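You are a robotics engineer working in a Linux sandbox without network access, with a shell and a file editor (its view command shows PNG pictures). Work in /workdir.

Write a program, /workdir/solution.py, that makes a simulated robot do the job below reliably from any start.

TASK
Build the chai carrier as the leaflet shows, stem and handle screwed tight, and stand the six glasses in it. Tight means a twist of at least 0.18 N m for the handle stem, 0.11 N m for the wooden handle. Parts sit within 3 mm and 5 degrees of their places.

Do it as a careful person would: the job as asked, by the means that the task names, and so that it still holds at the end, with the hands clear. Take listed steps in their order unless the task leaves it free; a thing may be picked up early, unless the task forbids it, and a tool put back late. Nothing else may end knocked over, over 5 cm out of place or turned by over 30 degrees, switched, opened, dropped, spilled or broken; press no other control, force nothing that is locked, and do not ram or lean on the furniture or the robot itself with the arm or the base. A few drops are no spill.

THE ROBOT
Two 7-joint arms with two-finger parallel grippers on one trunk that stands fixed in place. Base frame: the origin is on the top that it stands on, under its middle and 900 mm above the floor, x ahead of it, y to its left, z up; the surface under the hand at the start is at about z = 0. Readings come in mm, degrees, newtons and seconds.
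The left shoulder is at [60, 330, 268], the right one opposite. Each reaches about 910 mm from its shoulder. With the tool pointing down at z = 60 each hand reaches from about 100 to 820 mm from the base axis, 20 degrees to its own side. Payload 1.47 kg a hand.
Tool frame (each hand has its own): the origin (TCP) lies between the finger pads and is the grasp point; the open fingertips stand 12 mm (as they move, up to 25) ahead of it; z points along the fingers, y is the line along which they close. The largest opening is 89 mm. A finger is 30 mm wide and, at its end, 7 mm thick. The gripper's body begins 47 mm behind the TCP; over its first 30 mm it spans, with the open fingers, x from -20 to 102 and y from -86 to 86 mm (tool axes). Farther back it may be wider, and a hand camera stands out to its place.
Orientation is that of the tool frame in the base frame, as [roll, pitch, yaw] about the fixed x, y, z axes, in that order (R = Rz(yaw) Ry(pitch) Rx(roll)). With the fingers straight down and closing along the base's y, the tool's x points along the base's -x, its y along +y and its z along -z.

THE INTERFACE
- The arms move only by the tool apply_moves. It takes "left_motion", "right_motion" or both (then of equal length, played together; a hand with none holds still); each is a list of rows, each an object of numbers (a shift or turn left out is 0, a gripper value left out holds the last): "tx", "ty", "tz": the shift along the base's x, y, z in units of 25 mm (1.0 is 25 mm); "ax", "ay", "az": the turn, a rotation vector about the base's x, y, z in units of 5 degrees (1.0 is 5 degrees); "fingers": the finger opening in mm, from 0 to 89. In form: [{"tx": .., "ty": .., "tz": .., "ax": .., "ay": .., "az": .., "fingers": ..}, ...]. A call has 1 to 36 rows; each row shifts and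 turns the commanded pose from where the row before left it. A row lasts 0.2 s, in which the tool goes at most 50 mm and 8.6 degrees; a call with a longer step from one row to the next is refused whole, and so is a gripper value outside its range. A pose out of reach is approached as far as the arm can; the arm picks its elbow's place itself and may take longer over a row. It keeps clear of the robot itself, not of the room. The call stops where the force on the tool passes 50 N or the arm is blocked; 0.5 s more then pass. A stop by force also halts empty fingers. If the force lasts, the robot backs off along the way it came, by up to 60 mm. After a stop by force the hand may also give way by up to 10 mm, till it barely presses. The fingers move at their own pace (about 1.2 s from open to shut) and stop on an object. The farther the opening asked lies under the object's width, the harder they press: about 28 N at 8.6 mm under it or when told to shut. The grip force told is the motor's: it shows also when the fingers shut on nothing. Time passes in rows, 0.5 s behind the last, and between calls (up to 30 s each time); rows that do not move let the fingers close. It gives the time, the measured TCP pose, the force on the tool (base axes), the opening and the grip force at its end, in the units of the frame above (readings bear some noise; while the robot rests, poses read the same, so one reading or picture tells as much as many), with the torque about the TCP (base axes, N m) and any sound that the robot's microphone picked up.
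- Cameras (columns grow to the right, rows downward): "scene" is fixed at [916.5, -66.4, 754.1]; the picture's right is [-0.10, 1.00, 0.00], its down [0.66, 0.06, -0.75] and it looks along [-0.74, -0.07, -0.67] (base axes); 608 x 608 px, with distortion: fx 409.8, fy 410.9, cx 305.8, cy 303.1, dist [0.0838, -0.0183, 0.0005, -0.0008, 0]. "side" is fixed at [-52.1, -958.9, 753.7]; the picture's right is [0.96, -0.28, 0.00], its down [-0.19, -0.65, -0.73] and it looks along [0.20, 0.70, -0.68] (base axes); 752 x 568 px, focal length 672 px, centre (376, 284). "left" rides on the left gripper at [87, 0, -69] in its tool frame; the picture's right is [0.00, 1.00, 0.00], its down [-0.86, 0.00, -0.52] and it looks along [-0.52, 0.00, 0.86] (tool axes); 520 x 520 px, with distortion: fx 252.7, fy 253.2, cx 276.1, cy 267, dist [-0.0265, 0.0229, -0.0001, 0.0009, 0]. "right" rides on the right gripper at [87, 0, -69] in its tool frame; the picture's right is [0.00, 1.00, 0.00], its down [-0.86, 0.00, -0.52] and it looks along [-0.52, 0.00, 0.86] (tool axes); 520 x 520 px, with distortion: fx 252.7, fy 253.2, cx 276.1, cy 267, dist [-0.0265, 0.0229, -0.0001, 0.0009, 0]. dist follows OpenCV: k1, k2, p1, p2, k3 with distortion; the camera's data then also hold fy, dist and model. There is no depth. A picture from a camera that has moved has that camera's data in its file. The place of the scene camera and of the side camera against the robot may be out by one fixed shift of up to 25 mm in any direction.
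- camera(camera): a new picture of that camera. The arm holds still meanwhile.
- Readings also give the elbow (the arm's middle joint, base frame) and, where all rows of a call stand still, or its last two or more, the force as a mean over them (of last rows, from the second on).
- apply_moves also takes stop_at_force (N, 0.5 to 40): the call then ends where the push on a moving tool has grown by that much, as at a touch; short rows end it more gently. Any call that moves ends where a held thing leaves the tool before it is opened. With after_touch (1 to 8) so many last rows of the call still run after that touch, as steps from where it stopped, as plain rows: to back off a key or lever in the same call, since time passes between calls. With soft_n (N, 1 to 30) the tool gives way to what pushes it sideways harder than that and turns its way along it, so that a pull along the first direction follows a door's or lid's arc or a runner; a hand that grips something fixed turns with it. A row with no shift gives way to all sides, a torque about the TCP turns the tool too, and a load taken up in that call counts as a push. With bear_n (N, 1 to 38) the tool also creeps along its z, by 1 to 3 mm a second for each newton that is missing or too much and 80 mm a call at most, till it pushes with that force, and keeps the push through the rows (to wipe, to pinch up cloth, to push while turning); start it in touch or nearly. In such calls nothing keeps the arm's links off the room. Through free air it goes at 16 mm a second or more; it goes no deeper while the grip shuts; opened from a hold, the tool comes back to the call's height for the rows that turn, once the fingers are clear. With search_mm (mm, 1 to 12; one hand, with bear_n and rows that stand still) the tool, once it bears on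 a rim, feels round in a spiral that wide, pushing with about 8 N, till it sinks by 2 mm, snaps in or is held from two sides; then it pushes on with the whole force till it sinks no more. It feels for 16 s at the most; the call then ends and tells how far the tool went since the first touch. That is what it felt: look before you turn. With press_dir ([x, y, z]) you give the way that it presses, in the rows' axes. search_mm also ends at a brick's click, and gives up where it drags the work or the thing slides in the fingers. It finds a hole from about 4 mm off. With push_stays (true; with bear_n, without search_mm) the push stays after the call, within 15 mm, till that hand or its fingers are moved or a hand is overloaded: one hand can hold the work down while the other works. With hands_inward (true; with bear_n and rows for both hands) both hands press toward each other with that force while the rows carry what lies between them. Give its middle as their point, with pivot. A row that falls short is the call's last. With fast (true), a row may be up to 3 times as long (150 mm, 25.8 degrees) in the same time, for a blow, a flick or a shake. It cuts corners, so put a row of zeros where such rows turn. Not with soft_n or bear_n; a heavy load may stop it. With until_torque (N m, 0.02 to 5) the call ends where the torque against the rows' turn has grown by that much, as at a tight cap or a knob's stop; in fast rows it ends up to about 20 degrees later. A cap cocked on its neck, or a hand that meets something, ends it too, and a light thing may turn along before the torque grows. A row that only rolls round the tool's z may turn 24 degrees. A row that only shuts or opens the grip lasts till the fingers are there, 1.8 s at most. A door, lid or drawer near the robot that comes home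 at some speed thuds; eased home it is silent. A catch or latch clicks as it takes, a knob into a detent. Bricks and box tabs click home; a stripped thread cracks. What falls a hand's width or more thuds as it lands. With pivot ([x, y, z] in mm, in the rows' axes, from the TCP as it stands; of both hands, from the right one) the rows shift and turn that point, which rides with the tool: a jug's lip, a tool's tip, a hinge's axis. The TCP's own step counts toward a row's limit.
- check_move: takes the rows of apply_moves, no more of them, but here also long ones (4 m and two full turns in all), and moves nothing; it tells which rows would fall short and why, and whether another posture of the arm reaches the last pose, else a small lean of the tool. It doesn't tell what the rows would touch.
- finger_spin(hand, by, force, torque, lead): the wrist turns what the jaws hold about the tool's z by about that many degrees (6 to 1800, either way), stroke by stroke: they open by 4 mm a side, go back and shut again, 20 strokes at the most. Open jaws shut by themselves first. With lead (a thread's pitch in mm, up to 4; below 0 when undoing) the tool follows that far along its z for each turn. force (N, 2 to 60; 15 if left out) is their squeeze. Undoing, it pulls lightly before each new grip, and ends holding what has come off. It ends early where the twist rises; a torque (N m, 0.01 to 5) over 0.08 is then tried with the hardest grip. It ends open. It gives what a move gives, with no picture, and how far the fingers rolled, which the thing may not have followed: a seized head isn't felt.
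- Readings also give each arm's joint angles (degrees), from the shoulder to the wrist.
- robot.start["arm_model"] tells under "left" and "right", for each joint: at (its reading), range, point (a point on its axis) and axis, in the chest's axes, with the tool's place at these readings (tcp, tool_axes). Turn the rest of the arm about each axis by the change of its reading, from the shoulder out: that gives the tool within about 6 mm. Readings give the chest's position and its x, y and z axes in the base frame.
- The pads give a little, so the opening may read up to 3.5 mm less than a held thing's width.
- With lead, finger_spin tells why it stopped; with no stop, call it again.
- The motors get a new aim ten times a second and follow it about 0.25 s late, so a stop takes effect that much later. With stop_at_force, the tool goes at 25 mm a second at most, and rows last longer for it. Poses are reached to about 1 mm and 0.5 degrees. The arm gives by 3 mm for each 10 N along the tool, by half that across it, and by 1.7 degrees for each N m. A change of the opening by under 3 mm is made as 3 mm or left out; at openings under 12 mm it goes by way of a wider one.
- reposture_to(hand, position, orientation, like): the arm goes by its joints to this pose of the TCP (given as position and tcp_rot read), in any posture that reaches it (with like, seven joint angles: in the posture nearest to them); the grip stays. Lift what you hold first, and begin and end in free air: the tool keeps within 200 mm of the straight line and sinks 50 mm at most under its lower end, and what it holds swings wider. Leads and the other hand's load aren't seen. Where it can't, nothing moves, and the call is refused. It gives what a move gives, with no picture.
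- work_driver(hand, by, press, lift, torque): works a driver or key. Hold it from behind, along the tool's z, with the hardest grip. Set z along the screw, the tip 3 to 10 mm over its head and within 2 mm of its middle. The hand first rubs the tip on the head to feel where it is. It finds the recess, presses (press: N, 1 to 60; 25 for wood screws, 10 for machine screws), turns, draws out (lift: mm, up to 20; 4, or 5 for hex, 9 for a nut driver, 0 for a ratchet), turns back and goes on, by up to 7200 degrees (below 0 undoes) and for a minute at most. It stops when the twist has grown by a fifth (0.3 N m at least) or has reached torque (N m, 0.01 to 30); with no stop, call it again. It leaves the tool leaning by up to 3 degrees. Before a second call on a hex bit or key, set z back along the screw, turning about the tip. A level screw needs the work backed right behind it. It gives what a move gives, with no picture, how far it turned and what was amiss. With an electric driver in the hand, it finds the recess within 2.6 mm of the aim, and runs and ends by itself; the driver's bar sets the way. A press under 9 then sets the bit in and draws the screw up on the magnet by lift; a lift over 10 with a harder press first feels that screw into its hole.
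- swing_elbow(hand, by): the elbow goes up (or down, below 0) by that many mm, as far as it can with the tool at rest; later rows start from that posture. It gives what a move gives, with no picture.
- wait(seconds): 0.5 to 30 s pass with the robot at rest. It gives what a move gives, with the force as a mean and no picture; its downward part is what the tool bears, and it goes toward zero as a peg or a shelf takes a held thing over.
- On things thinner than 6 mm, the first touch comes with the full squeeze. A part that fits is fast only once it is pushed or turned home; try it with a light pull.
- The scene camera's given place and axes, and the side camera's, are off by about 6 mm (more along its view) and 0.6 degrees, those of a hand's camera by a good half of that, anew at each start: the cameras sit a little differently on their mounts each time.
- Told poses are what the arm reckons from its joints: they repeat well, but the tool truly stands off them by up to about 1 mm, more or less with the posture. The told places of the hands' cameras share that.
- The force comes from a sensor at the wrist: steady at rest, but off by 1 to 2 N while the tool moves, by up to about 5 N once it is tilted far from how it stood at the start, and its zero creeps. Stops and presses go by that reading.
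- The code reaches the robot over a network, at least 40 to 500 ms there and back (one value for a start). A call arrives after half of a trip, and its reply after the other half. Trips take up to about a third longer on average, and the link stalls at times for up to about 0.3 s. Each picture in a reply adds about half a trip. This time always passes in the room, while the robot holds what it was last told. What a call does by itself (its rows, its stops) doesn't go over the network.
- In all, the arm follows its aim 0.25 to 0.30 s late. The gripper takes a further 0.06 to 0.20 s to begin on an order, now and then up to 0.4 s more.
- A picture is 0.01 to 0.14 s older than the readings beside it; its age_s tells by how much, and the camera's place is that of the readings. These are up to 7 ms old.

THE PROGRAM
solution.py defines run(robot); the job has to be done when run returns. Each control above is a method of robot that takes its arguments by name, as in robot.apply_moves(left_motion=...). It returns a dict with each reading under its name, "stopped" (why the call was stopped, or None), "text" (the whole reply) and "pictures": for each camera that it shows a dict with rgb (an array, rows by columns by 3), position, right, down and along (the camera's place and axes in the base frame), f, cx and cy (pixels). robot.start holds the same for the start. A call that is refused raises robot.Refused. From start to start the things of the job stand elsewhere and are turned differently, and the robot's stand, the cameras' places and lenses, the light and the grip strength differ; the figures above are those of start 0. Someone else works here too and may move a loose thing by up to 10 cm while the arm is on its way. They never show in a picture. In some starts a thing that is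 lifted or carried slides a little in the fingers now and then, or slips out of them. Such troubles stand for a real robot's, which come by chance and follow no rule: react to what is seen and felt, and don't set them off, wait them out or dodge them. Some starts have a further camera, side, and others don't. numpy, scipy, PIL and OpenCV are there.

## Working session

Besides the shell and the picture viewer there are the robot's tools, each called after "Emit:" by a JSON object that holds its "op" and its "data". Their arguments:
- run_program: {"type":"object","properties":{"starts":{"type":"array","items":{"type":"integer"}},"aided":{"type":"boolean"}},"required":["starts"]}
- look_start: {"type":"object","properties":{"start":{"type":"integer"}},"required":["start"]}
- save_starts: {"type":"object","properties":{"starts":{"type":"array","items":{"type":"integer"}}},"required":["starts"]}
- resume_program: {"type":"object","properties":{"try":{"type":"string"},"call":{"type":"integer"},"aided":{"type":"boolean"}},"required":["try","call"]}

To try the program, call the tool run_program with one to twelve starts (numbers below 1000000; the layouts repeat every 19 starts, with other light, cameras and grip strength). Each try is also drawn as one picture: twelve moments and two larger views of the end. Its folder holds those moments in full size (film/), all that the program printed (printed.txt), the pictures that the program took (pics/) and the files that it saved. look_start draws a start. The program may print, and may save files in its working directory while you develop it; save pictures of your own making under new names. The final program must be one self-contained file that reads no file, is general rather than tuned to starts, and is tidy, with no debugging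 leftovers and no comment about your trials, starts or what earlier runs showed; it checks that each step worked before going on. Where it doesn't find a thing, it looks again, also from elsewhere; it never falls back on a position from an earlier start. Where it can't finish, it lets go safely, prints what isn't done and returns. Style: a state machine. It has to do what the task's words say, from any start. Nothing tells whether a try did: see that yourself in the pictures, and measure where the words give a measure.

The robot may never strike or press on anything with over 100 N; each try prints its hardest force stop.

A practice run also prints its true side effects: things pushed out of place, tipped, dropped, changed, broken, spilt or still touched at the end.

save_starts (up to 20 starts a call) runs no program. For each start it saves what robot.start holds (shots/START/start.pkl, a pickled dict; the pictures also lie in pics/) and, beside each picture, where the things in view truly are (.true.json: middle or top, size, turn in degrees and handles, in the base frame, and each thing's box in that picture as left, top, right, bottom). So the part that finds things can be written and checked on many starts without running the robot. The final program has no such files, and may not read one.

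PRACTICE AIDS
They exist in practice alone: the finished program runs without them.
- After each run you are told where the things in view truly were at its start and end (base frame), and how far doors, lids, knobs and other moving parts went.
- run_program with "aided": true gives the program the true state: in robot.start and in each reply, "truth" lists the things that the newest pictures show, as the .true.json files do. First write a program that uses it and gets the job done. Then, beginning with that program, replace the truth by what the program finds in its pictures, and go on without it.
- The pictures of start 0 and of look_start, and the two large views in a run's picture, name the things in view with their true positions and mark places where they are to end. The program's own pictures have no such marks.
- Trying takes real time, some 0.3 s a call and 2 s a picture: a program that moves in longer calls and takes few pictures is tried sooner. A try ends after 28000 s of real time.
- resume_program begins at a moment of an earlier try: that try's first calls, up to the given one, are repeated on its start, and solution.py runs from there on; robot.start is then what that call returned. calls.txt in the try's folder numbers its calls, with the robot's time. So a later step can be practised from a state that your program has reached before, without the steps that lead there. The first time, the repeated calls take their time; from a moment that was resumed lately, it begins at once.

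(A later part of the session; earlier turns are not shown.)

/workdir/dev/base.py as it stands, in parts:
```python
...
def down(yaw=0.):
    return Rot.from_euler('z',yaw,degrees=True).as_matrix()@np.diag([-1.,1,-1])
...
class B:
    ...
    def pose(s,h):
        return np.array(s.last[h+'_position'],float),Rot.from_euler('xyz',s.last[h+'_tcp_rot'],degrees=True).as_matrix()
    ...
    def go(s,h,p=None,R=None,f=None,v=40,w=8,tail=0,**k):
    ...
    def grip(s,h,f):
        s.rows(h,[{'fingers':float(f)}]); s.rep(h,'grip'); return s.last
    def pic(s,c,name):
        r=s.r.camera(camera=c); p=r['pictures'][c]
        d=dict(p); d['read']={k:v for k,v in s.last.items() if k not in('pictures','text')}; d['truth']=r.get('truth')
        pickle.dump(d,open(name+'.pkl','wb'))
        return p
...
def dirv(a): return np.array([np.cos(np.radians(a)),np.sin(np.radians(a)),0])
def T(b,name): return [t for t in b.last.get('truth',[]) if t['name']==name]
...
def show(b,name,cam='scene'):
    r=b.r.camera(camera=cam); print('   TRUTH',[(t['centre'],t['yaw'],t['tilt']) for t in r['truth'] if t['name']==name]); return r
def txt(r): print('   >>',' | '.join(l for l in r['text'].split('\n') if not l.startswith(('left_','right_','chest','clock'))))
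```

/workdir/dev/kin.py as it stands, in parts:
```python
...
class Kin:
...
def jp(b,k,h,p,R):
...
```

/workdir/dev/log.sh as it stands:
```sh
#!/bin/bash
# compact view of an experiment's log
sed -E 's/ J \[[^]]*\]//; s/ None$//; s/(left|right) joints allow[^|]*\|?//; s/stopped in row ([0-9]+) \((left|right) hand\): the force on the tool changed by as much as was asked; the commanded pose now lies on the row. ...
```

Emit:
{"op": "run_program", "data": {"starts": [3], "aided": true}}

```text
start 3: the program ran to its end; ended at 128 s after 90 calls; force stops 0; side effects: none; picture: runs/008_start3/film.png
truly, at the start (base frame, mm): carrier base middle [274.0, 0.0, 39.0], turned -90.0 degrees; glass rack middle [257.0, -343.0, 23.0], turned -103.0 degrees; brass pillar middle [429.0, -180.0, 36.0], turned 90.0 degrees; brass pillar middle [429.0, -220.0, 36.0], turned 90.0 degrees; brass pillar middle [429.0, -260.0, 36.0], turned 90.0 degrees; brass pillar middle [429.0, -300.0, 36.0], turned 90.0 degrees; chai glass middle [109.0, 136.0, 43.0], turned 46.0 degrees; chai glass middle [359.0, 395.0, 43.0], turned 49.0 degrees; chai glass middle [93.0, 28.0, 43.0], turned 76.0 degrees; chai glass middle [375.0, 275.0, 43.0], turned 59.0 degrees; chai glass middle [413.0, 126.0, 43.0], turned -18.0 degrees; chai glass middle [231.0, 224.0, 43.0], turned 129.0 degrees; handle stem middle [115.0, -67.0, 13.0], turned -134.0 degrees; wooden handle middle [429.0, -352.0, 32.0], turned 0.0 degrees; leaflet middle [596.0, 152.0, 133.0], turned -85.0 degrees; parts board middle [429.0, -270.0, 12.0], turned -90.0 degrees
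truly, at the end (base frame, mm): carrier base middle [274.0, 0.0, 39.0], turned -90.0 degrees; glass rack middle [274.0, 0.0, 59.0], turned -90.0 degrees; brass pillar middle [346.0, -118.0, 36.0], turned 90.0 degrees; brass pillar middle [202.0, -118.0, 36.0], turned 90.0 degrees; brass pillar middle [346.0, 118.0, 36.0], turned 90.0 degrees; brass pillar middle [202.0, 118.0, 36.0], turned 90.0 degrees; chai glass middle [109.0, 136.0, 43.0], turned 46.0 degrees; chai glass middle [359.0, 395.0, 43.0], turned 49.0 degrees; chai glass middle [93.0, 28.0, 43.0], turned 76.0 degrees; chai glass middle [375.0, 275.0, 43.0], turned 59.0 degrees; chai glass middle [431.0, 28.0, 43.0], turned -23.0 degrees; chai glass middle [231.0, 224.0, 43.0], turned 129.0 degrees; handle stem middle [115.0, -67.0, 13.0], turned -134.0 degrees; wooden handle middle [429.0, -352.0, 32.0], turned 0.0 degrees; plate rest middle [256.0, -343.0, 10.0], turned -103.0 degrees; leaflet middle [596.0, 152.0, 133.0], turned -85.0 degrees
.03, 0.01, 0.01] w 42.0 27.9 J [149.4, -59.1, -87.2, 138.3, -66.7, 69.3, 14.3] None
go t 99.3 right [272.6, -0.1, 79.3] [179.7, 0.0, 89.9] F [0.8, 0.1, -0.5] T [-0.01, 0.05, 0.01] w 42.0 27.9 J [149.5, -59.1, -87.5, 138.4, -67.0, 69.1, 14.4] None
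go t 100.1 right [273.0, -0.1, 76.9] [179.7, 0.0, 89.9] F [1.0, 0.4, -0.9] T [-0.03, 0.01, 0.0] w 42.0 28.1 J [149.7, -59.1, -87.9, 138.4, -67.3, 68.8, 14.5] None
go t 100.9 right [273.0, -0.1, 75.4] [179.7, 0.0, 89.9] F [0.8, 0.1, -0.5] T [-0.02, 0.02, 0.0] w 42.0 28.0 J [149.8, -59.1, -88.2, 138.4, -67.5, 68.6, 14.6] None
go t 101.7 right [272.7, -0.1, 73.5] [179.8, 0.0, 89.9] F [1.0, -0.1, 0.1] T [-0.14, 0.13, 0.05] w 42.0 27.8 J [150.0, -59.2, -88.6, 138.4, -67.7, 68.4, 14.6] None
go t 102.5 right [272.8, 0.3, 73.1] [-179.9, 0.0, 90.0] F [2.2, -1.2, 4.7] T [-0.11, 0.06, 0.02] w 42.0 28.1 J [150.1, -59.3, -88.8, 138.2, -67.5, 68.4, 14.3] None
grip t 104.1 right [272.8, 0.2, 73.1] [-179.9, 0.0, 90.0] F [0.0, 0.3, -0.1] T [-0.05, 0.0, 0.0] w 60.1 0.0 J [150.0, -59.3, -88.8, 138.3, -67.5, 68.3, 14.2] None
go t 105.7 right [272.5, -0.8, 197.9] [-180.0, 0.0, 90.0] F [0.5, 0.2, -0.1] T [-0.04, 0.07, 0.0] w 60.1 0.1 J [144.5, -57.2, -69.1, 131.2, -52.3, 82.4, 9.4] None
   TRUTH [([274.0, 0.0, 59.0], -90.0, 0)]
20 1
rp t 110.6 right [103.5, -78.1, 163.6] [-180.0, 20.0, -134.2] F [0.0, 0.2, 0.4] T [-0.04, 0.01, 0.0] w 60.1 0.0 J [106.8, -20.2, -3.9, 149.9, 152.7, -42.4, 76.3] None
every row is in reach
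0 1
rp t 116.0 right [103.7, -78.3, 163.7] [-180.0, 0.0, -134.0] F [0.1, 0.0, 0.3] T [0.0, 0.02, 0.0] w 60.1 0.0 J [81.1, -41.1, -0.9, 162.6, -0.8, 58.5, -145.1] None
every row is in reach
45 -1
rp t 119.5 right [103.4, -78.5, 163.4] [-179.9, -45.2, 46.0] F [0.2, -0.2, 0.1] T [0.01, 0.01, 0.02] w 60.1 0.1 J [92.2, -22.8, 43.2, 167.6, 128.4, -39.3, -49.0] None
right hand would fall short: row 1 (row 1: the arm would meet the robot's body; short by 90.0 mm and 0.0 degrees; another posture of the arm reaches the last pose)
30 -1
rp t 126.1 right [103.3, -77.9, 163.2] [-179.7, -30.0, 45.8] F [-0.1, 0.2, 0.1] T [-0.03, -0.01, -0.01] w 60.1 0.0 J [41.3, -42.2, 43.4, 154.6, -161.4, -34.1, -156.4] None
right hand would fall short: row 1 (row 1: the arm would meet the robot's body; short by 45.0 mm and 0.0 degrees; another posture of the arm reaches the last pose)
go t 127.5 right [103.2, -77.7, 163.2] [179.7, -30.0, 46.0] F [-0.1, 0.0, 0.0] T [0.0, -0.02, -0.01] w 50.1 0.0 J [40.7, -42.3, 44.3, 154.3, -161.5, -34.3, -156.1] None
```

```bash
cd /workdir; dev/log.sh 008 | grep -A4 target; grep -n . runs/008*/calls.txt | tail -22 | cut -d: -f2 | tr '\n' ';'
```

```text
target [ 344.4 -118.5    0. ]
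go t 12.9 R [344.1,-118.9,63.4] [-180.0,-0.1,180.0] F [0.0,0.4,-0.3] T [-0.06,0.0,0.0] w 14.0 27.9
go t 13.7 R [344.3,-118.6,61.8] [179.9,0.0,180.0] F [0.0,0.0,-0.3] T [0.03,-0.01,0.0] w 14.0 27.9
go t 15.2 R [344.5,-118.5,55.5] [-180.0,0.0,180.0] F [-0.3,0.1,2.5] T [-0.07,0.05,0.0] w 14.0 28.0
grip t 16.4 R [344.6,-118.4,54.3] [-180.0,-0.1,180.0] F [0.3,0.1,0.4] T [-0.02,0.05,-0.01] w 27.6 0.1
--
target [ 201.1 -118.5    0. ]
go t 30.6 R [200.8,-118.4,64.2] [-179.8,0.0,-180.0] F [0.3,0.3,-0.2] T [-0.05,0.05,0.0] w 14.0 27.7
go t 31.4 R [201.0,-117.9,61.6] [-179.8,0.0,-180.0] F [0.0,-0.4,-0.4] T [0.05,0.0,0.0] w 14.0 27.3
go t 32.8 R [201.0,-117.9,56.0] [-179.8,0.0,-180.0] F [0.2,0.2,0.6] T [-0.02,0.04,0.0] w 14.0 27.5
grip t 34.0 R [200.9,-118.1,54.8] [-179.8,0.0,-180.0] F [0.2,-0.2,0.0] T [0.02,0.04,0.0] w 27.6 0.0
--
target [344.2 117.5   0. ]
go t 50.5 R [344.7,117.4,63.5] [179.9,0.0,-179.7] F [0.1,0.0,-0.2] T [0.0,0.02,0.0] w 14.0 28.2
go t 51.3 R [344.5,117.4,61.9] [179.9,0.0,-179.6] F [0.3,0.2,0.0] T [0.01,0.06,0.0] w 14.0 27.2
go t 52.8 R [344.6,117.5,55.9] [-180.0,0.0,-179.6] F [-0.4,-0.5,2.7] T [-0.07,0.04,0.0] w 14.0 27.8
grip t 54.0 R [344.6,117.5,54.5] [-180.0,0.0,-179.6] F [0.1,0.0,0.3] T [-0.01,0.01,0.0] w 27.6 0.0
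--
target [200.9 117.5   0. ]
go t 69.4 R [202.0,116.8,65.2] [-180.0,-0.1,180.0] F [0.3,0.3,-0.6] T [-0.05,0.04,0.0] w 14.0 28.1
go t 70.4 R [200.8,117.5,61.4] [-180.0,-0.1,180.0] F [0.2,0.1,-0.2] T [-0.02,0.04,0.0] w 14.0 27.5
go t 71.8 R [201.0,117.7,55.6] [-179.9,-0.1,180.0] F [-0.1,-0.8,2.6] T [-0.05,0.03,-0.01] w 14.0 28.2
grip t 73.0 R [200.7,117.7,54.6] [-179.9,-0.1,180.0] F [0.0,0.2,0.3] T [-0.03,-0.01,0.0] w 27.6 0.1
69 98.5 s apply_moves;70 99.3 s apply_moves;71 100.1 s apply_moves;72 100.9 s apply_moves;73 101.7 s apply_moves;74 102.5 s apply_moves;75 104.1 s apply_moves;76 105.7 s apply_moves;77 105.8 s camera;78 110.6 s reposture_to;79 110.7 s check_move;80 110.8 s camera;81 116.0 s reposture_to;82 116.0 s check_move;83 116.1 s camera;84 119.5 s reposture_to;85 119.5 s check_move;86 119.6 s camera;87 126.1 s reposture_to;88 126.2 s check_move;89 126.2 s camera;90 127.5 s apply_moves;
```

```bash
cd /workdir && ls && ls dev runs && cat dev/base.py dev/kin.py
```

```text
dev
pics
runs
shots
solution.py
start0
tools_truth.py
dev:
base.py
body.py
cam.py
e1.py
e2.py
e3.py
e4.py
e5.py
e6.py
fit0.py
kin.py
layouts.py
log.sh
meas.py
meas2.py
sheet.py

runs:
002_start0
003_start3
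004_start1
005_start3
006_start3
007_start3
008_start3
import numpy as np, cv2, pickle
from scipy.spatial.transform import Rotation as Rot
np.set_printoptions(precision=2,suppress=True,linewidth=160)
def down(yaw=0.):
    return Rot.from_euler('z',yaw,degrees=True).as_matrix()@np.diag([-1.,1,-1])
def rot(ax,d): return Rot.from_rotvec(np.array(ax,float)/np.linalg.norm(ax)*np.radians(d)).as_matrix()
class B:
    def __init__(s,robot):
        s.r=robot; s.last=robot.start; s.shots=[]; s.cmd={}
    def pose(s,h):
        return np.array(s.last[h+'_position'],float),Rot.from_euler('xyz',s.last[h+'_tcp_rot'],degrees=True).as_matrix()
    def rep(s,h,tag=''):
        l=s.last
        print(tag,'t',l['clock'],h,l[h+'_position'],l[h+'_tcp_rot'],'F',l[h+'_wrist_force'],'T',l[h+'_torque'],'w',l[h+'_gripper_width'],l[h+'_finger_force'],'J',l[h+'_joint angles'],l['stopped'])
    def rows(s,h,rows,**k):
        s.last=s.r.apply_moves(**{h+'_motion':rows},**k); return s.last
    def go(s,h,p=None,R=None,f=None,v=40,w=8,tail=0,**k):
        p0,R0=s.pose(h)
        if not k and h in s.cmd and abs(s.cmd[h][0]-p0).max()<1.1: p0,R0=s.cmd[h]
        p=p0 if p is None else np.array(p,float); R=R0 if R is None else R
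        d=p-p0; rv=np.degrees(Rot.from_matrix(R@R0.T).as_rotvec())
        n=max(1,int(np.ceil(max(np.linalg.norm(d)/v,np.linalg.norm(rv)/w))))
        row=dict(zip(['tx','ty','tz','ax','ay','az'],map(float,list(d/n/25)+list(rv/n/5))))
        if f is not None: row['fingers']=float(f)
        rows=[dict(row) for _ in range(n)]+[{} for _ in range(tail)]
        while rows:
            s.rows(h,rows[:36],**k); rows=rows[36:]
            if s.last['stopped']: break
        s.cmd[h]=(p,R)
        if s.last['stopped']: s.cmd.pop(h)
        s.rep(h,'go')
        return s.last
    def grip(s,h,f):
        s.rows(h,[{'fingers':float(f)}]); s.rep(h,'grip'); return s.last
    def pic(s,c,name):
        r=s.r.camera(camera=c); p=r['pictures'][c]
        d=dict(p); d['read']={k:v for k,v in s.last.items() if k not in('pictures','text')}; d['truth']=r.get('truth')
        pickle.dump(d,open(name+'.pkl','wb'))
        return p
CAM=np.array([87,0,-69.]); ALONG=np.array([-.5175,0,.8557])
def look(target,dist,yaw=0,pitch=0):
    """TCP pose with the camera looking at the target; pitch 0 looks straight down"""
    R=rot([0,0,1],yaw)@rot([0,1,0],31.15-pitch)@down(0)
    c=np.array(target,float)-R@ALONG*dist
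    return c-R@CAM,R
def dirv(a): return np.array([np.cos(np.radians(a)),np.sin(np.radians(a)),0])
def T(b,name): return [t for t in b.last.get('truth',[]) if t['name']==name]
def fine(b,h,p,R,n=3):
    for i in range(1):
        b.go(h,p,R,tail=2)
        if np.linalg.norm(b.pose(h)[0]-p)<.2: break
def show(b,name,cam='scene'):
    r=b.r.camera(camera=cam); print('   TRUTH',[(t['centre'],t['yaw'],t['tilt']) for t in r['truth'] if t['name']==name]); return r
def txt(r): print('   >>',' | '.join(l for l in r['text'].split('\n') if not l.startswith(('left_','right_','chest','clock'))))
import numpy as np
from scipy.spatial.transform import Rotation as Rot
class Kin:
    def __init__(s,m,chest):
        s.q0=np.array(m['at'],float); s.lim=np.array(m['range'],float)
        s.P=np.array(m['point'],float)+chest; A=np.array(m['axis'],float); s.A=A/np.linalg.norm(A,axis=1)[:,None]
        s.p0=np.array(m['tcp'],float)+chest; s.R0=Rot.from_matrix(np.array(m['tool_axes']).T).as_matrix()
        s.K=np.array([np.cross(np.eye(3),a) for a in s.A])
    def frames(s,q):
        d=np.radians(q-s.q0); n=len(q)
        R=np.tile(np.eye(3),(n,1,1)); t=np.zeros((n,3)); Rs=[];ts=[]
        for i in range(7):
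            M=np.eye(3)+np.sin(d[:,i])[:,None,None]*s.K[i]+(1-np.cos(d[:,i]))[:,None,None]*(s.K[i]@s.K[i])
            t=t+np.einsum('nij,nj->ni',R,s.P[i]-M@s.P[i]); R=R@M; Rs.append(R); ts.append(t)
        return np.stack(Rs,1),np.stack(ts,1)
    def fk(s,q,jac=False):
        R,t=s.frames(q); p=R[:,6]@s.p0+t[:,6]; T=R[:,6]@s.R0
        if not jac: return p,T
        A=np.einsum('nkij,kj->nki',R,s.A); P=np.einsum('nkij,kj->nki',R,s.P)+t
        return p,T,np.concatenate([np.cross(A,p[:,None]-P)/300,A],2).transpose(0,2,1)
    def ik(s,p,R,q,it=40,m=3):
        q=q.copy()
        for _ in range(it):
            p1,R1,J=s.fk(q,True)
            e=np.c_[(p-p1)/300,Rot.from_matrix(R@R1.transpose(0,2,1)).as_rotvec()]
            dq=np.degrees(np.einsum('nji,nj->ni',J,np.linalg.solve(J@J.transpose(0,2,1)+1e-3*np.eye(6),e[...,None])[...,0]))
            q=np.clip(q+dq/np.maximum(1,abs(dq).max(1,keepdims=True)/20),s.lim[:,0]+m,s.lim[:,1]-m)
        return q,np.linalg.norm(e,axis=1)*300
def rp(b,h,p,R,like):
    try:
        r=b.r.reposture_to(hand=h,position=[float(x) for x in p],orientation=[float(x) for x in Rot.from_matrix(R).as_euler('xyz',degrees=True)],like=[float(x) for x in like])
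        b.last=r; b.cmd[h]=(np.array(p,float),R); b.rep(h,'rp'); return r
    except b.r.Refused as e: print('refused',h,e)
def jq(b,k,h,q):
    p,R=k.fk(np.array([q],float)); return rp(b,h,p[0],R[0],q)
def jp(b,k,h,p,R):
    rng=np.random.default_rng(0); S=k.P[0]
    sg=1 if h=='right' else -1
    q=np.array([sg*np.degrees(np.arctan2(p[1]-S[1],p[0]-S[0])),0,0,110,0,60,0])+rng.normal(size=(60,7))*[30,20,30,20,40,20,100]
    q,e=k.ik(np.array(p,float),R,q,m=12)
    c=e*100+abs(q[:,2])+.5*abs(q[:,4])+.1*abs(q[:,6])+.2*abs(q[:,0])
    for i in np.argsort(c)[:4]:
        if e[i]<1 and rp(b,h,p,R,q[i]): return True
    print('FAILED jp',p)
```

```bash
cd /workdir && cat dev/e5.py dev/e6.py dev/log.sh dev/sheet.py dev/cam.py tools_truth.py; cat dev/fit0.py
```

```text
def run(robot):
    b=B(robot); h='right'
    K={h:Kin(robot.start['arm_model'][h],np.array(robot.start['chest position'])) for h in('left','right')}; k=K[h]
    b.go('left',[330,330,300],down(0))
    o=np.array([-1.2,-.5,0]); up=np.array([0,0,1.])
    c=np.array([274,0,0])+o; u=dirv(-90); v=dirv(0)
    for n,(i,j) in enumerate([(1,1),(1,-1),(-1,1),(-1,-1)]):
        p=np.array([429,-180-40*n,0])+o
        R=down(0)
        jp(b,k,h,p+140*up,R); b.go(h,p+100*up,R,f=28,v=8); b.go(h,p+56*up,v=15); b.grip(h,0)
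        off=(b.pose(h)[0]-p)*[1,0,0]
        b.go(h,p+80*up,v=8); b.go(h,p+140*up)
        q=c+118*i*u+72*j*v+off
        jp(b,k,h,q+140*up,R); b.go(h,q+67*up,R); print('target',q)
        for z in(64,62,55): b.go(h,q+z*up,v=2)
        b.grip(h,28); b.go(h,q+140*up)
    show(b,'brass pillar')
    t=[t for t in show(b,'carrier base')['truth'] if t['name']=='carrier base'][0]
    c=np.array(t['centre'])*[1,1,0]+o; yaw=t['yaw']
    p=np.array([257,-343,0])+o; R=down(-103)
    b.go(h,[350,-200,200]); jp(b,k,h,p+130*up,R); b.grip(h,62);  b.go(h,p+36*up,v=20); b.grip(h,20)
    b.go(h,p+50*up,v=4); b.go(h,p+130*up,v=20)
    b.go(h,[330,-200,130],v=25); R=down(yaw); b.go(h,c+130*up,R,v=25); b.go(h,c+95*up,R)
    for z in(90,85,83,81,79,77,75,73,71): b.go(h,c+z*up,v=2)
    b.grip(h,60); b.go(h,c+200*up); show(b,'glass rack')
    # stem
    s=np.array([115,-67,13])+o; a=dirv(-134)
    for al,side in[(20,1),(0,1),(45,-1),(30,-1)]:
        z=-up*np.cos(np.radians(al))-a*np.sin(np.radians(al)); x=side*(a*np.cos(np.radians(al))-up*np.sin(np.radians(al))); R=np.c_[x,np.cross(z,x),z]
        print(al,side)
        if jp(b,k,h,s+a*15+150*up,R):
            print(robot.check_move(right_motion=[{'tz':-135/25}])['text']); b.pic('scene',f'st{al}')
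    b.go(h,None,f=50)
def run(robot):
    b=B(robot); h='right'
    K={h:Kin(robot.start['arm_model'][h],np.array(robot.start['chest position'])) for h in('left','right')}; k=K[h]
    b.go('left',[330,330,300],down(0))
    cmd=np.array([360,-120,200.]); R0=down(140)
    jp(b,k,h,cmd,R0)
    def mv(d,n=1,tail=0,tag='',**kw):
        nonlocal cmd
        d=np.array(d,float); cmd=cmd+d
        b.rows(h,[dict(zip(['tx','ty','tz'],map(float,d/n/25)))]*n+[{}]*tail,**kw)
        p,R=b.pose(h)
        print(tag,d,'err',p-cmd,np.degrees(Rot.from_matrix(R@R0.T).as_rotvec()),b.last[h+'_wrist_force'])
    for i in range(3): mv([0,0,0],tail=3,tag='still')
    for i in range(10): mv([.2,0,0])
    for i in range(10): mv([-.2,0,0])
    for i in range(8): mv([0,.25,0])
    for i in range(8): mv([0,-.25,0])
    for j in range(3):
        mv([0,0,40],2); mv([0,0,-30],2)
        for i in range(5): mv([0,0,-2],2)
    for j in range(2):
        mv([30,30,40],2); mv([-30,-30,-30],2); mv([0,0,-10],8)
    for j in range(2):
        mv([0,0,10],2); mv([0,0,-10],8,stop_at_force=5,tag='saf')
    for j in range(2):
        mv([0,0,10],2); mv([0,0,-10],8,soft_n=3,tag='soft')
    for j in range(3):
        b.last=robot.wait(seconds=1); print('wait',b.pose(h)[0]-cmd,b.last[h+'_wrist_force'],b.last[h+'_torque'])
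#!/bin/bash
# compact view of an experiment's log
sed -E 's/ J \[[^]]*\]//; s/ None$//; s/(left|right) joints allow[^|]*\|?//; s/stopped in row ([0-9]+) \((left|right) hand\): the force on the tool changed by as much as was asked; the commanded pose now lies on the row.s line, as far along as the tool got/TOUCH\1/g; s/, /,/g; s/ right / R /; s/ left / L /' runs/$1*/printed.txt | cut -c1-${2:-260}
import sys,glob,pickle,numpy as np,cv2
d=glob.glob(f'/workdir/runs/{sys.argv[1]}*')[0]; ims=[]
for n in sys.argv[2:]:
    im=pickle.load(open(f'{d}/{n}.pkl','rb'))['rgb']; im=(255*(im/255.)**.8).astype(np.uint8)
    im=cv2.resize(im,(int(im.shape[1]*500/im.shape[0]),500),interpolation=cv2.INTER_AREA)[:,:500].copy()
    cv2.putText(im,n,(5,20),0,.7,(255,255,0),2); ims.append(im)
while len(ims)%4: ims.append(np.zeros_like(ims[0]))
cv2.imwrite('/tmp/m.png',np.vstack([np.hstack(ims[i:i+4]) for i in range(0,len(ims),4)])[:,:,::-1])
import numpy as np, cv2, pickle
def K(p): return np.array([[p['f'],0,p['cx']],[0,p.get('fy',p['f']),p['cy']],[0,0,1.]])
def proj(p,X):
    X=np.asarray(X,float); sh=X.shape[:-1]
    Rc=np.array([p['right'],p['down'],p['along']],float)
    c=(X.reshape(-1,3)-p['position'])@Rc.T
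    x,y=c[:,0]/c[:,2],c[:,1]/c[:,2]
    k1,k2,p1,p2,k3=p.get('dist',np.zeros(5))
    r2=x*x+y*y; d=1+k1*r2+k2*r2*r2+k3*r2**3
    u=x*d+2*p1*x*y+p2*(r2+2*x*x); v=y*d+p1*(r2+2*y*y)+2*p2*x*y
    return np.stack([p['f']*u+p['cx'],p.get('fy',p['f'])*v+p['cy']],-1).reshape(*sh,2)
def ortho(p,c,z,w,h,yaw=0,s=4):
    a=np.radians(yaw); u=np.array([np.cos(a),np.sin(a)]); v=np.array([-u[1],u[0]])
    i,j=np.meshgrid(np.arange(-w/2,w/2,1/s),np.arange(-h/2,h/2,1/s))
    xy=np.array(c)+i[...,None]*u+j[...,None]*v
    uv=proj(p,np.concatenate([xy,np.full(i.shape+(1,),z)],-1)).astype(np.float32)
    return cv2.remap(p['rgb'],uv[...,0],uv[...,1],cv2.INTER_CUBIC)
import json,glob,pickle,os
def truth(s):
    out={}
    for f in sorted(glob.glob(f'shots/{s}/pics/*.true.json')):
        for t in json.load(open(f))['things']:
            key=(t['name'],tuple(t['centre']))
            out.setdefault(key,dict(t,cams=[]))['cams'].append(f.split('_')[-1].split('.')[0])
    return sorted(out.values(),key=lambda t:t['name'])
if __name__=='__main__':
  for s in range(19):
    d=pickle.load(open(f'shots/{s}/start.pkl','rb'))
    print('==',s,list(d['pictures']),d['left_position'],d['left_tcp_rot'],d['right_position'],d['right_tcp_rot'],d['chest position'], d['pictures']['scene']['position'])
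    for t in truth(s):
        print('  ',t['name'][:13].ljust(13),[int(x) for x in t['centre']],[int(x) for x in t.get('size',[])],t.get('yaw'),t.get('tilt'),''.join(c[:2]+' ' for c in t['cams']))
import sys; sys.path.insert(0,'dev')
from cam import *
from scipy.spatial.transform import Rotation as Rot
from scipy.optimize import least_squares
from scipy.ndimage import map_coordinates, gaussian_filter
np.set_printoptions(precision=2,suppress=True,linewidth=160)
def corr(p,d):
    Rc=np.array([p['right'],p['down'],p['along']],float)
    q=dict(p); q['position']=p['position']+d[:3]@Rc
    q['right'],q['down'],q['along']=Rot.from_rotvec(np.radians(d[3:6])).as_matrix()@Rc
    return q
def edges(img,uv,n,L,pol):
    t=np.arange(-L-1,L+1.01,.25)
    P=uv[:,None]+t[None,:,None]*n[:,None]
    v=map_coordinates(img,[P[...,1],P[...,0]],order=1,mode='nearest')
    g=(v[:,:-4]-v[:,4:])*pol[:,None]; t=t[2:-2]
    k=g[:,1:-1].argmax(1)+1; i=np.arange(len(k))
    w=np.clip(g-0.5*g[i,k][:,None],0,None)*(abs(t[None]-t[k][:,None])<2)
    return (w*t).sum(1)/(w.sum(1)+1e-9),g[i,k]
th=np.linspace(0,2*np.pi,40,endpoint=False)
def model(x,g):
    a,b,r,h,hx,hy,rh,L,W=g
    P=[];N=[];pol=[]
    c=np.c_[np.cos(th),np.sin(th)]
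    for i in(-1,0,1):
        for j in(-1,1): P.append(np.array([a*i,b*j])+r*c);N.append(c);pol+=[1]*40
    for i in(-1,1):
        for j in(-1,1): P.append(np.array([hx*i,hy*j])+rh*c[::2]);N.append(c[::2]);pol+=[-1]*20
    for sg in(-1,1):
        P.append(np.c_[np.linspace(-115,115,30),np.full(30,sg*W)]);N.append(np.tile([0,sg],(30,1)));pol+=[-1]*30
        P.append(np.c_[np.full(20,sg*L),np.linspace(-70,70,20)]);N.append(np.tile([sg,0],(20,1)));pol+=[-1]*20
    P=np.vstack(P);N=np.vstack(N)
    t=np.radians(x[2]);R=np.array([[np.cos(t),-np.sin(t)],[np.sin(t),np.cos(t)]])
    return np.c_[P@R.T+x[:2],np.full(len(P),h)],np.c_[N@R.T,np.zeros(len(P))],np.array(pol)
if __name__=='__main__':
  ps=[pickle.load(open(f'runs/003_start3/{n}.pkl','rb')) for n in ['base0','base1','base2','base3','base4','base5','base6','hole','stud']]
  z=np.r_[np.zeros(6),274,0,-90,76,44,24,16,118,72,5,130,84]
  for it,L in enumerate([10,8,5,3,2,2]):
    obs=[]
    for p in ps:
        q=corr(p,z[:6]);P,N,pol=model(z[6:9],z[9:]);uv=proj(q,P)
        T=np.cross(N,[0,0,1]);tt=proj(q,P+.1*T)-uv;n=np.c_[tt[:,1],-tt[:,0]];n/=np.linalg.norm(n,axis=1)[:,None]
        n*=np.sign(((proj(q,P+.1*N)-uv)*n).sum(1))[:,None]
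        img=gaussian_filter(p['rgb'][...,:2].mean(2),.6)
        d,s=edges(img,uv,n,L,pol)
        ok=(s>3)&(uv>8).all(1)&(uv[:,0]<512)&(uv[:,1]<315)
        ok[320:]&=((q['position']-P[320:])*N[320:]).sum(1)<0
        if it<3: ok[240:320]=False
        obs.append((uv+d[:,None]*n,n,ok))
    def res(z,sp=False):
        P,N,_=model(z[6:9],z[9:])
        r=[(((proj(corr(p,z[:6]),P)-m)*n).sum(1))[ok] for p,(m,n,ok) in zip(ps,obs)]
        return r if sp else np.concatenate(r+[z[:3]*.01,(z[13:16]-[118,72,5])*.001])
    z=least_squares(res,z,loss='cauchy',f_scale=.4 if L<6 else 2).x
    print(z,[round(float(np.median(abs(r))),2) for r in res(z,True)])
  pickle.dump(z,open('/tmp/z.pkl','wb'))
  P,N,pol=model(z[6:9],z[9:])
  for p,(m,n,ok) in zip(ps,obs):
    f=lambda x:(((proj(corr(p,z[:6]),model(x,z[9:])[0])-m)*n).sum(1))[ok]
    print(least_squares(f,z[6:9],loss='cauchy',f_scale=.4).x)
```

View /workdir/start0/pics/000_scene.png

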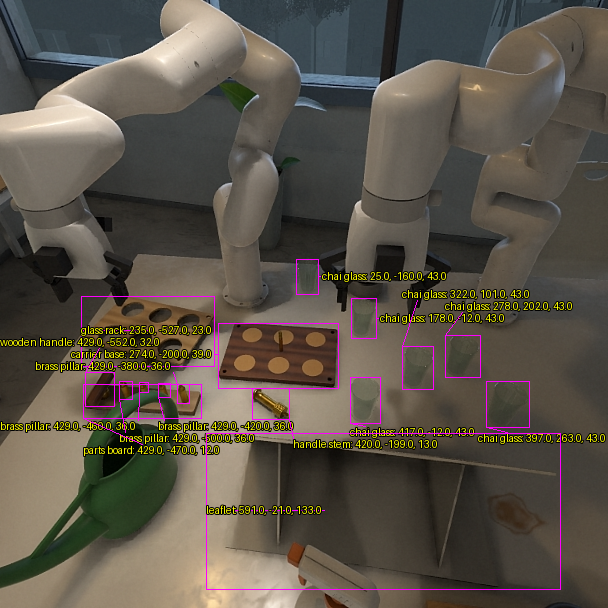

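```bash
cd /workdir && python tools_truth.py | head -60; ls runs/008_start3; tail -20 runs/008_start3/calls.txt | cut -c1-200
```

```text
== 0 ['scene', 'right', 'left', 'side'] [462.3, -20.0, 351.9] [-180.0, 0.0, 180.0] [406.4, -496.4, 279.1] [180.0, 0.1, 179.9] [-0.1, -0.1, 267.9] [916.5 -66.4 754.1]
   brass pillar  [429, -380, 36] [14, 14, 60] 90.0 0 le ri sc si 
   brass pillar  [429, -420, 36] [14, 14, 60] 90.0 0 le ri sc si 
   brass pillar  [429, -460, 36] [14, 14, 60] 90.0 0 le ri sc si 
   brass pillar  [429, -500, 36] [14, 14, 60] 90.0 0 le ri sc si 
   carrier base  [274, -200, 39] [260, 168, 78] -90.0 0 le ri sc si 
   chai glass    [25, -160, 43] [58, 57, 85] -34.0 0 le ri sc si 
   chai glass    [417, -12, 43] [58, 57, 85] 159.0 0 le ri sc si 
   chai glass    [178, -12, 43] [58, 57, 85] -57.0 0 le ri sc si 
   chai glass    [397, 263, 43] [58, 57, 85] 88.0 0 le ri sc si 
   chai glass    [278, 202, 43] [58, 57, 85] 43.0 0 le ri sc si 
   chai glass    [322, 101, 43] [58, 57, 85] -10.0 0 le ri sc si 
   glass rack    [235, -527, 23] [260, 168, 6] -101.0 0 le ri sc si 
   handle stem   [420, -199, 13] [27, 27, 90] 58.0 91 le ri sc si 
   leaflet       [591, -21, 133] [420, 193, 265] -91.0 0 le ri sc si 
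   parts board   [429, -470, 12] [230, 50, 23] -90.0 0 le ri sc si 
   wooden handle [429, -552, 32] [80, 24, 32] 0.0 0 le ri sc si 
== 1 ['scene', 'right', 'left', 'side'] [423.3, 285.6, 267.4] [-180.0, 0.0, 180.0] [383.7, -78.0, 316.1] [-179.9, -0.1, -179.9] [0.2, 0.0, 267.9] [  602.8 -1057.2   835.8]
   brass pillar  [429, -180, 36] [14, 14, 60] 90.0 0 le ri sc si 
   brass pillar  [429, -220, 36] [14, 14, 60] 90.0 0 le ri sc si 
   brass pillar  [429, -260, 36] [14, 14, 60] 90.0 0 le ri sc si 
   brass pillar  [429, -300, 36] [14, 14, 60] 90.0 0 le ri sc si 
   carrier base  [206, -33, 39] [260, 168, 78] -173.0 0 le ri sc si 
   chai glass    [396, 75, 43] [58, 57, 85] 90.0 0 le ri sc si 
   chai glass    [301, 186, 43] [58, 57, 85] -166.0 0 le ri sc si 
   chai glass    [186, 291, 43] [58, 57, 85] 4.0 0 le ri sc si 
   chai glass    [387, 257, 43] [58, 57, 85] 81.0 0 le ri sc si 
   chai glass    [375, 359, 43] [58, 57, 85] 23.0 0 le ri sc si 
   chai glass    [275, 308, 43] [58, 57, 85] 96.0 0 le ri sc si 
   glass rack    [222, -336, 23] [260, 168, 6] -91.0 0 le ri sc si 
   handle stem   [110, 147, 13] [27, 27, 90] 11.0 91 le ri sc si 
   leaflet       [586, 226, 133] [420, 193, 265] -85.0 0 le ri sc si 
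   watering can  [650, -220, 105] [329, 108, 209] 160.0 0 le ri sc si 
   wooden handle [429, -352, 32] [80, 24, 32] 0.0 0 le ri sc si 
== 2 ['scene', 'right', 'left', 'side'] [455.8, -78.1, 278.8] [-179.9, 0.0, 179.9] [549.9, -330.0, 278.4] [-180.0, 0.1, 179.9] [-0.1, -0.1, 267.9] [-113.3  224.5  842. ]
   brass pillar  [379, -430, 36] [14, 14, 60] 90.0 0 le ri sc si 
   brass pillar  [379, -470, 36] [14, 14, 60] 90.0 0 le ri sc si 
   brass pillar  [379, -510, 36] [14, 14, 60] 90.0 0 le ri sc si 
   brass pillar  [379, -550, 36] [14, 14, 60] 90.0 0 le ri sc si 
   carrier base  [224, -250, 39] [260, 168, 78] -90.0 0 le ri sc si 
   chai glass    [362, -279, 43] [58, 57, 85] 113.0 0 le ri sc si 
   chai glass    [288, -67, 43] [58, 57, 85] -70.0 0 le ri sc si 
   chai glass    [48, -233, 43] [58, 57, 85] 19.0 0 le ri sc si 
   chai glass    [359, 25, 43] [58, 57, 85] 133.0 0 le ri sc si 
   chai glass    [366, 123, 43] [58, 57, 85] -93.0 0 le ri sc si 
   chai glass    [215, 155, 43] [58, 57, 85] 175.0 0 le ri sc si 
   glass rack    [133, -550, 23] [260, 168, 6] -99.0 0 le ri sc si 
   handle stem   [149, 40, 13] [27, 27, 90] -113.0 91 le ri sc si 
   leaflet       [540, -106, 133] [420, 193, 265] -82.0 0 le ri sc si 
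   watering can  [600, -470, 105] [329, 108, 209] 160.0 0 le ri sc si 
   wooden handle [379, -602, 32] [80, 24, 32] 0.0 0 le ri sc si 
== 3 ['scene', 'right', 'left', 'side'] [439.8, 252.1, 281.2] [180.0, 0.0, -179.8] [369.0, -131.2, 311.3] [-180.0, 0.0, 180.0] [0.1, -0.1, 268.1] [-151.3  421.9  952.1]
   brass pillar  [429, -180, 36] [14, 14, 60] 90.0 0 le ri sc si 
   brass pillar  [429, -220, 36] [14, 14, 60] 90.0 0 le ri sc si 
   brass pillar  [429, -260, 36] [14, 14, 60] 90.0 0 le ri sc si 
   brass pillar  [429, -300, 36] [14, 14, 60] 90.0 0 le ri sc si 
   carrier base  [274, 0, 39] [260, 168, 78] -90.0 0 le ri sc si 
   chai glass    [109, 136, 43] [58, 57, 85] 46.0 0 le ri sc si 
   chai glass    [359, 395, 43] [58, 57, 85] 49.0 0 le ri sc si 
   chai glass    [93, 28, 43] [58, 57, 85] 76.0 0 le ri sc si 
calls.txt
film
film.png
pics
printed.txt
solution.py
st0.pkl
st20.pkl
st30.pkl
st45.pkl
71 100.1 s apply_moves
72 100.9 s apply_moves
73 101.7 s apply_moves
74 102.5 s apply_moves
75 104.1 s apply_moves
76 105.7 s apply_moves
77 105.8 s camera
78 110.6 s reposture_to
79 110.7 s check_move
80 110.8 s camera
81 116.0 s reposture_to
82 116.0 s check_move
83 116.1 s camera
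84 119.5 s reposture_to
85 119.5 s check_move
86 119.6 s camera
87 126.1 s reposture_to
88 126.2 s check_move
89 126.2 s camera
90 127.5 s apply_movesTraceback (most recent call last):
  File "/workdir/tools_truth.py", line 14, in <module>
    print('  ',t['name'][:13].ljust(13),[int(x) for x in t['centre']],[int(x) for x in t.get('size',[])],t.get('yaw'),t.get('tilt'),''.join(c[:2]+' ' for c in t['cams']))
    ~~~~~^^^^^^^^^^^^^^^^^^^^^^^^^^^^^^^^^^^^^^^^^^^^^^^^^^^^^^^^^^^^^^^^^^^^^^^^^^^^^^^^^^^^^^^^^^^^^^^^^^^^^^^^^^^^^^^^^^^^^^^^^^^^^^^^^^^^^^^^^^^^^^^^^^^^^^^^^^^^^^^^^
BrokenPipeError: [Errno 32] Broken pipe
```

```bash
cd /workdir && cat > dev/e7.py <<'EOF'
def run(robot):
    b=B(robot); h='right'
    st=pickle.load(open('/workdir/shots/3/start.pkl','rb')) if 'arm_model' not in robot.start else robot.start
    print(list(robot.start))
    if 'right_position' not in robot.start: b.last=robot.wait(seconds=.5)
    K={h:Kin(st['arm_model'][h],np.array(st['chest position'])) for h in('left','right')}; k=K[h]
    o=np.array([-1.2,-.5,0]); up=np.array([0,0,1.])
    t=[t for t in show(b,'carrier base')['truth'] if t['name']=='carrier base'][0]
    c=np.array(t['centre'])*[1,1,0]+o; yaw=t['yaw']
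    s=np.array([115,-67,13])+o; a=dirv(-134)
    al,side=20,1
    z=-up*np.cos(np.radians(al))-a*np.sin(np.radians(al)); x=side*(a*np.cos(np.radians(al))-up*np.sin(np.radians(al))); R=np.c_[x,np.cross(z,x),z]
    g=s+a*23-z*15   # head
    jp(b,k,h,g+150*up,R); b.grip(h,50); b.go(h,g+30*up,v=25); b.go(h,g,v=8); b.pic(h,'stem_pre'); b.grip(h,0)
    b.go(h,g+20*up,v=5); b.go(h,g+200*up,v=30); b.pic(h,'stem_held'); show(b,'handle stem')
    # stem frame in tool
    a_t=R.T@a; foot_t=R.T@(s-45*a-g)
    spot=c+dirv(yaw)*39+62*up
    for hd in(30,60,0,90):
        d=dirv(hd); z2=d*np.cos(np.radians(al))-up*np.sin(np.radians(al)); x2=d*np.sin(np.radians(al))+up*np.cos(np.radians(al)); R2=np.c_[x2,np.cross(z2,x2),z2]
        print(hd,R2@a_t)
        p=spot-R2@foot_t
        if jp(b,k,h,p+80*up,R2): break
    b.pic(h,'stem_erect'); b.pic('scene','stem_erect_sc'); show(b,'handle stem')
    b.go(h,p+10*up,v=20)
    b.go(h,p-5*up,v=2,stop_at_force=4); txt(b.last)
    b.grip(h,50); show(b,'handle stem'); b.pic(h,'stem_stand')
    b.go(h,b.pose(h)[0]+80*up,v=20); show(b,'handle stem')
    jp(b,k,h,spot+200*up,down(0)); b.pic(h,'stem_above'); show(b,'handle stem')
EOF
cat dev/base.py dev/kin.py dev/e7.py > solution.py
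```

```text
(no output)
```

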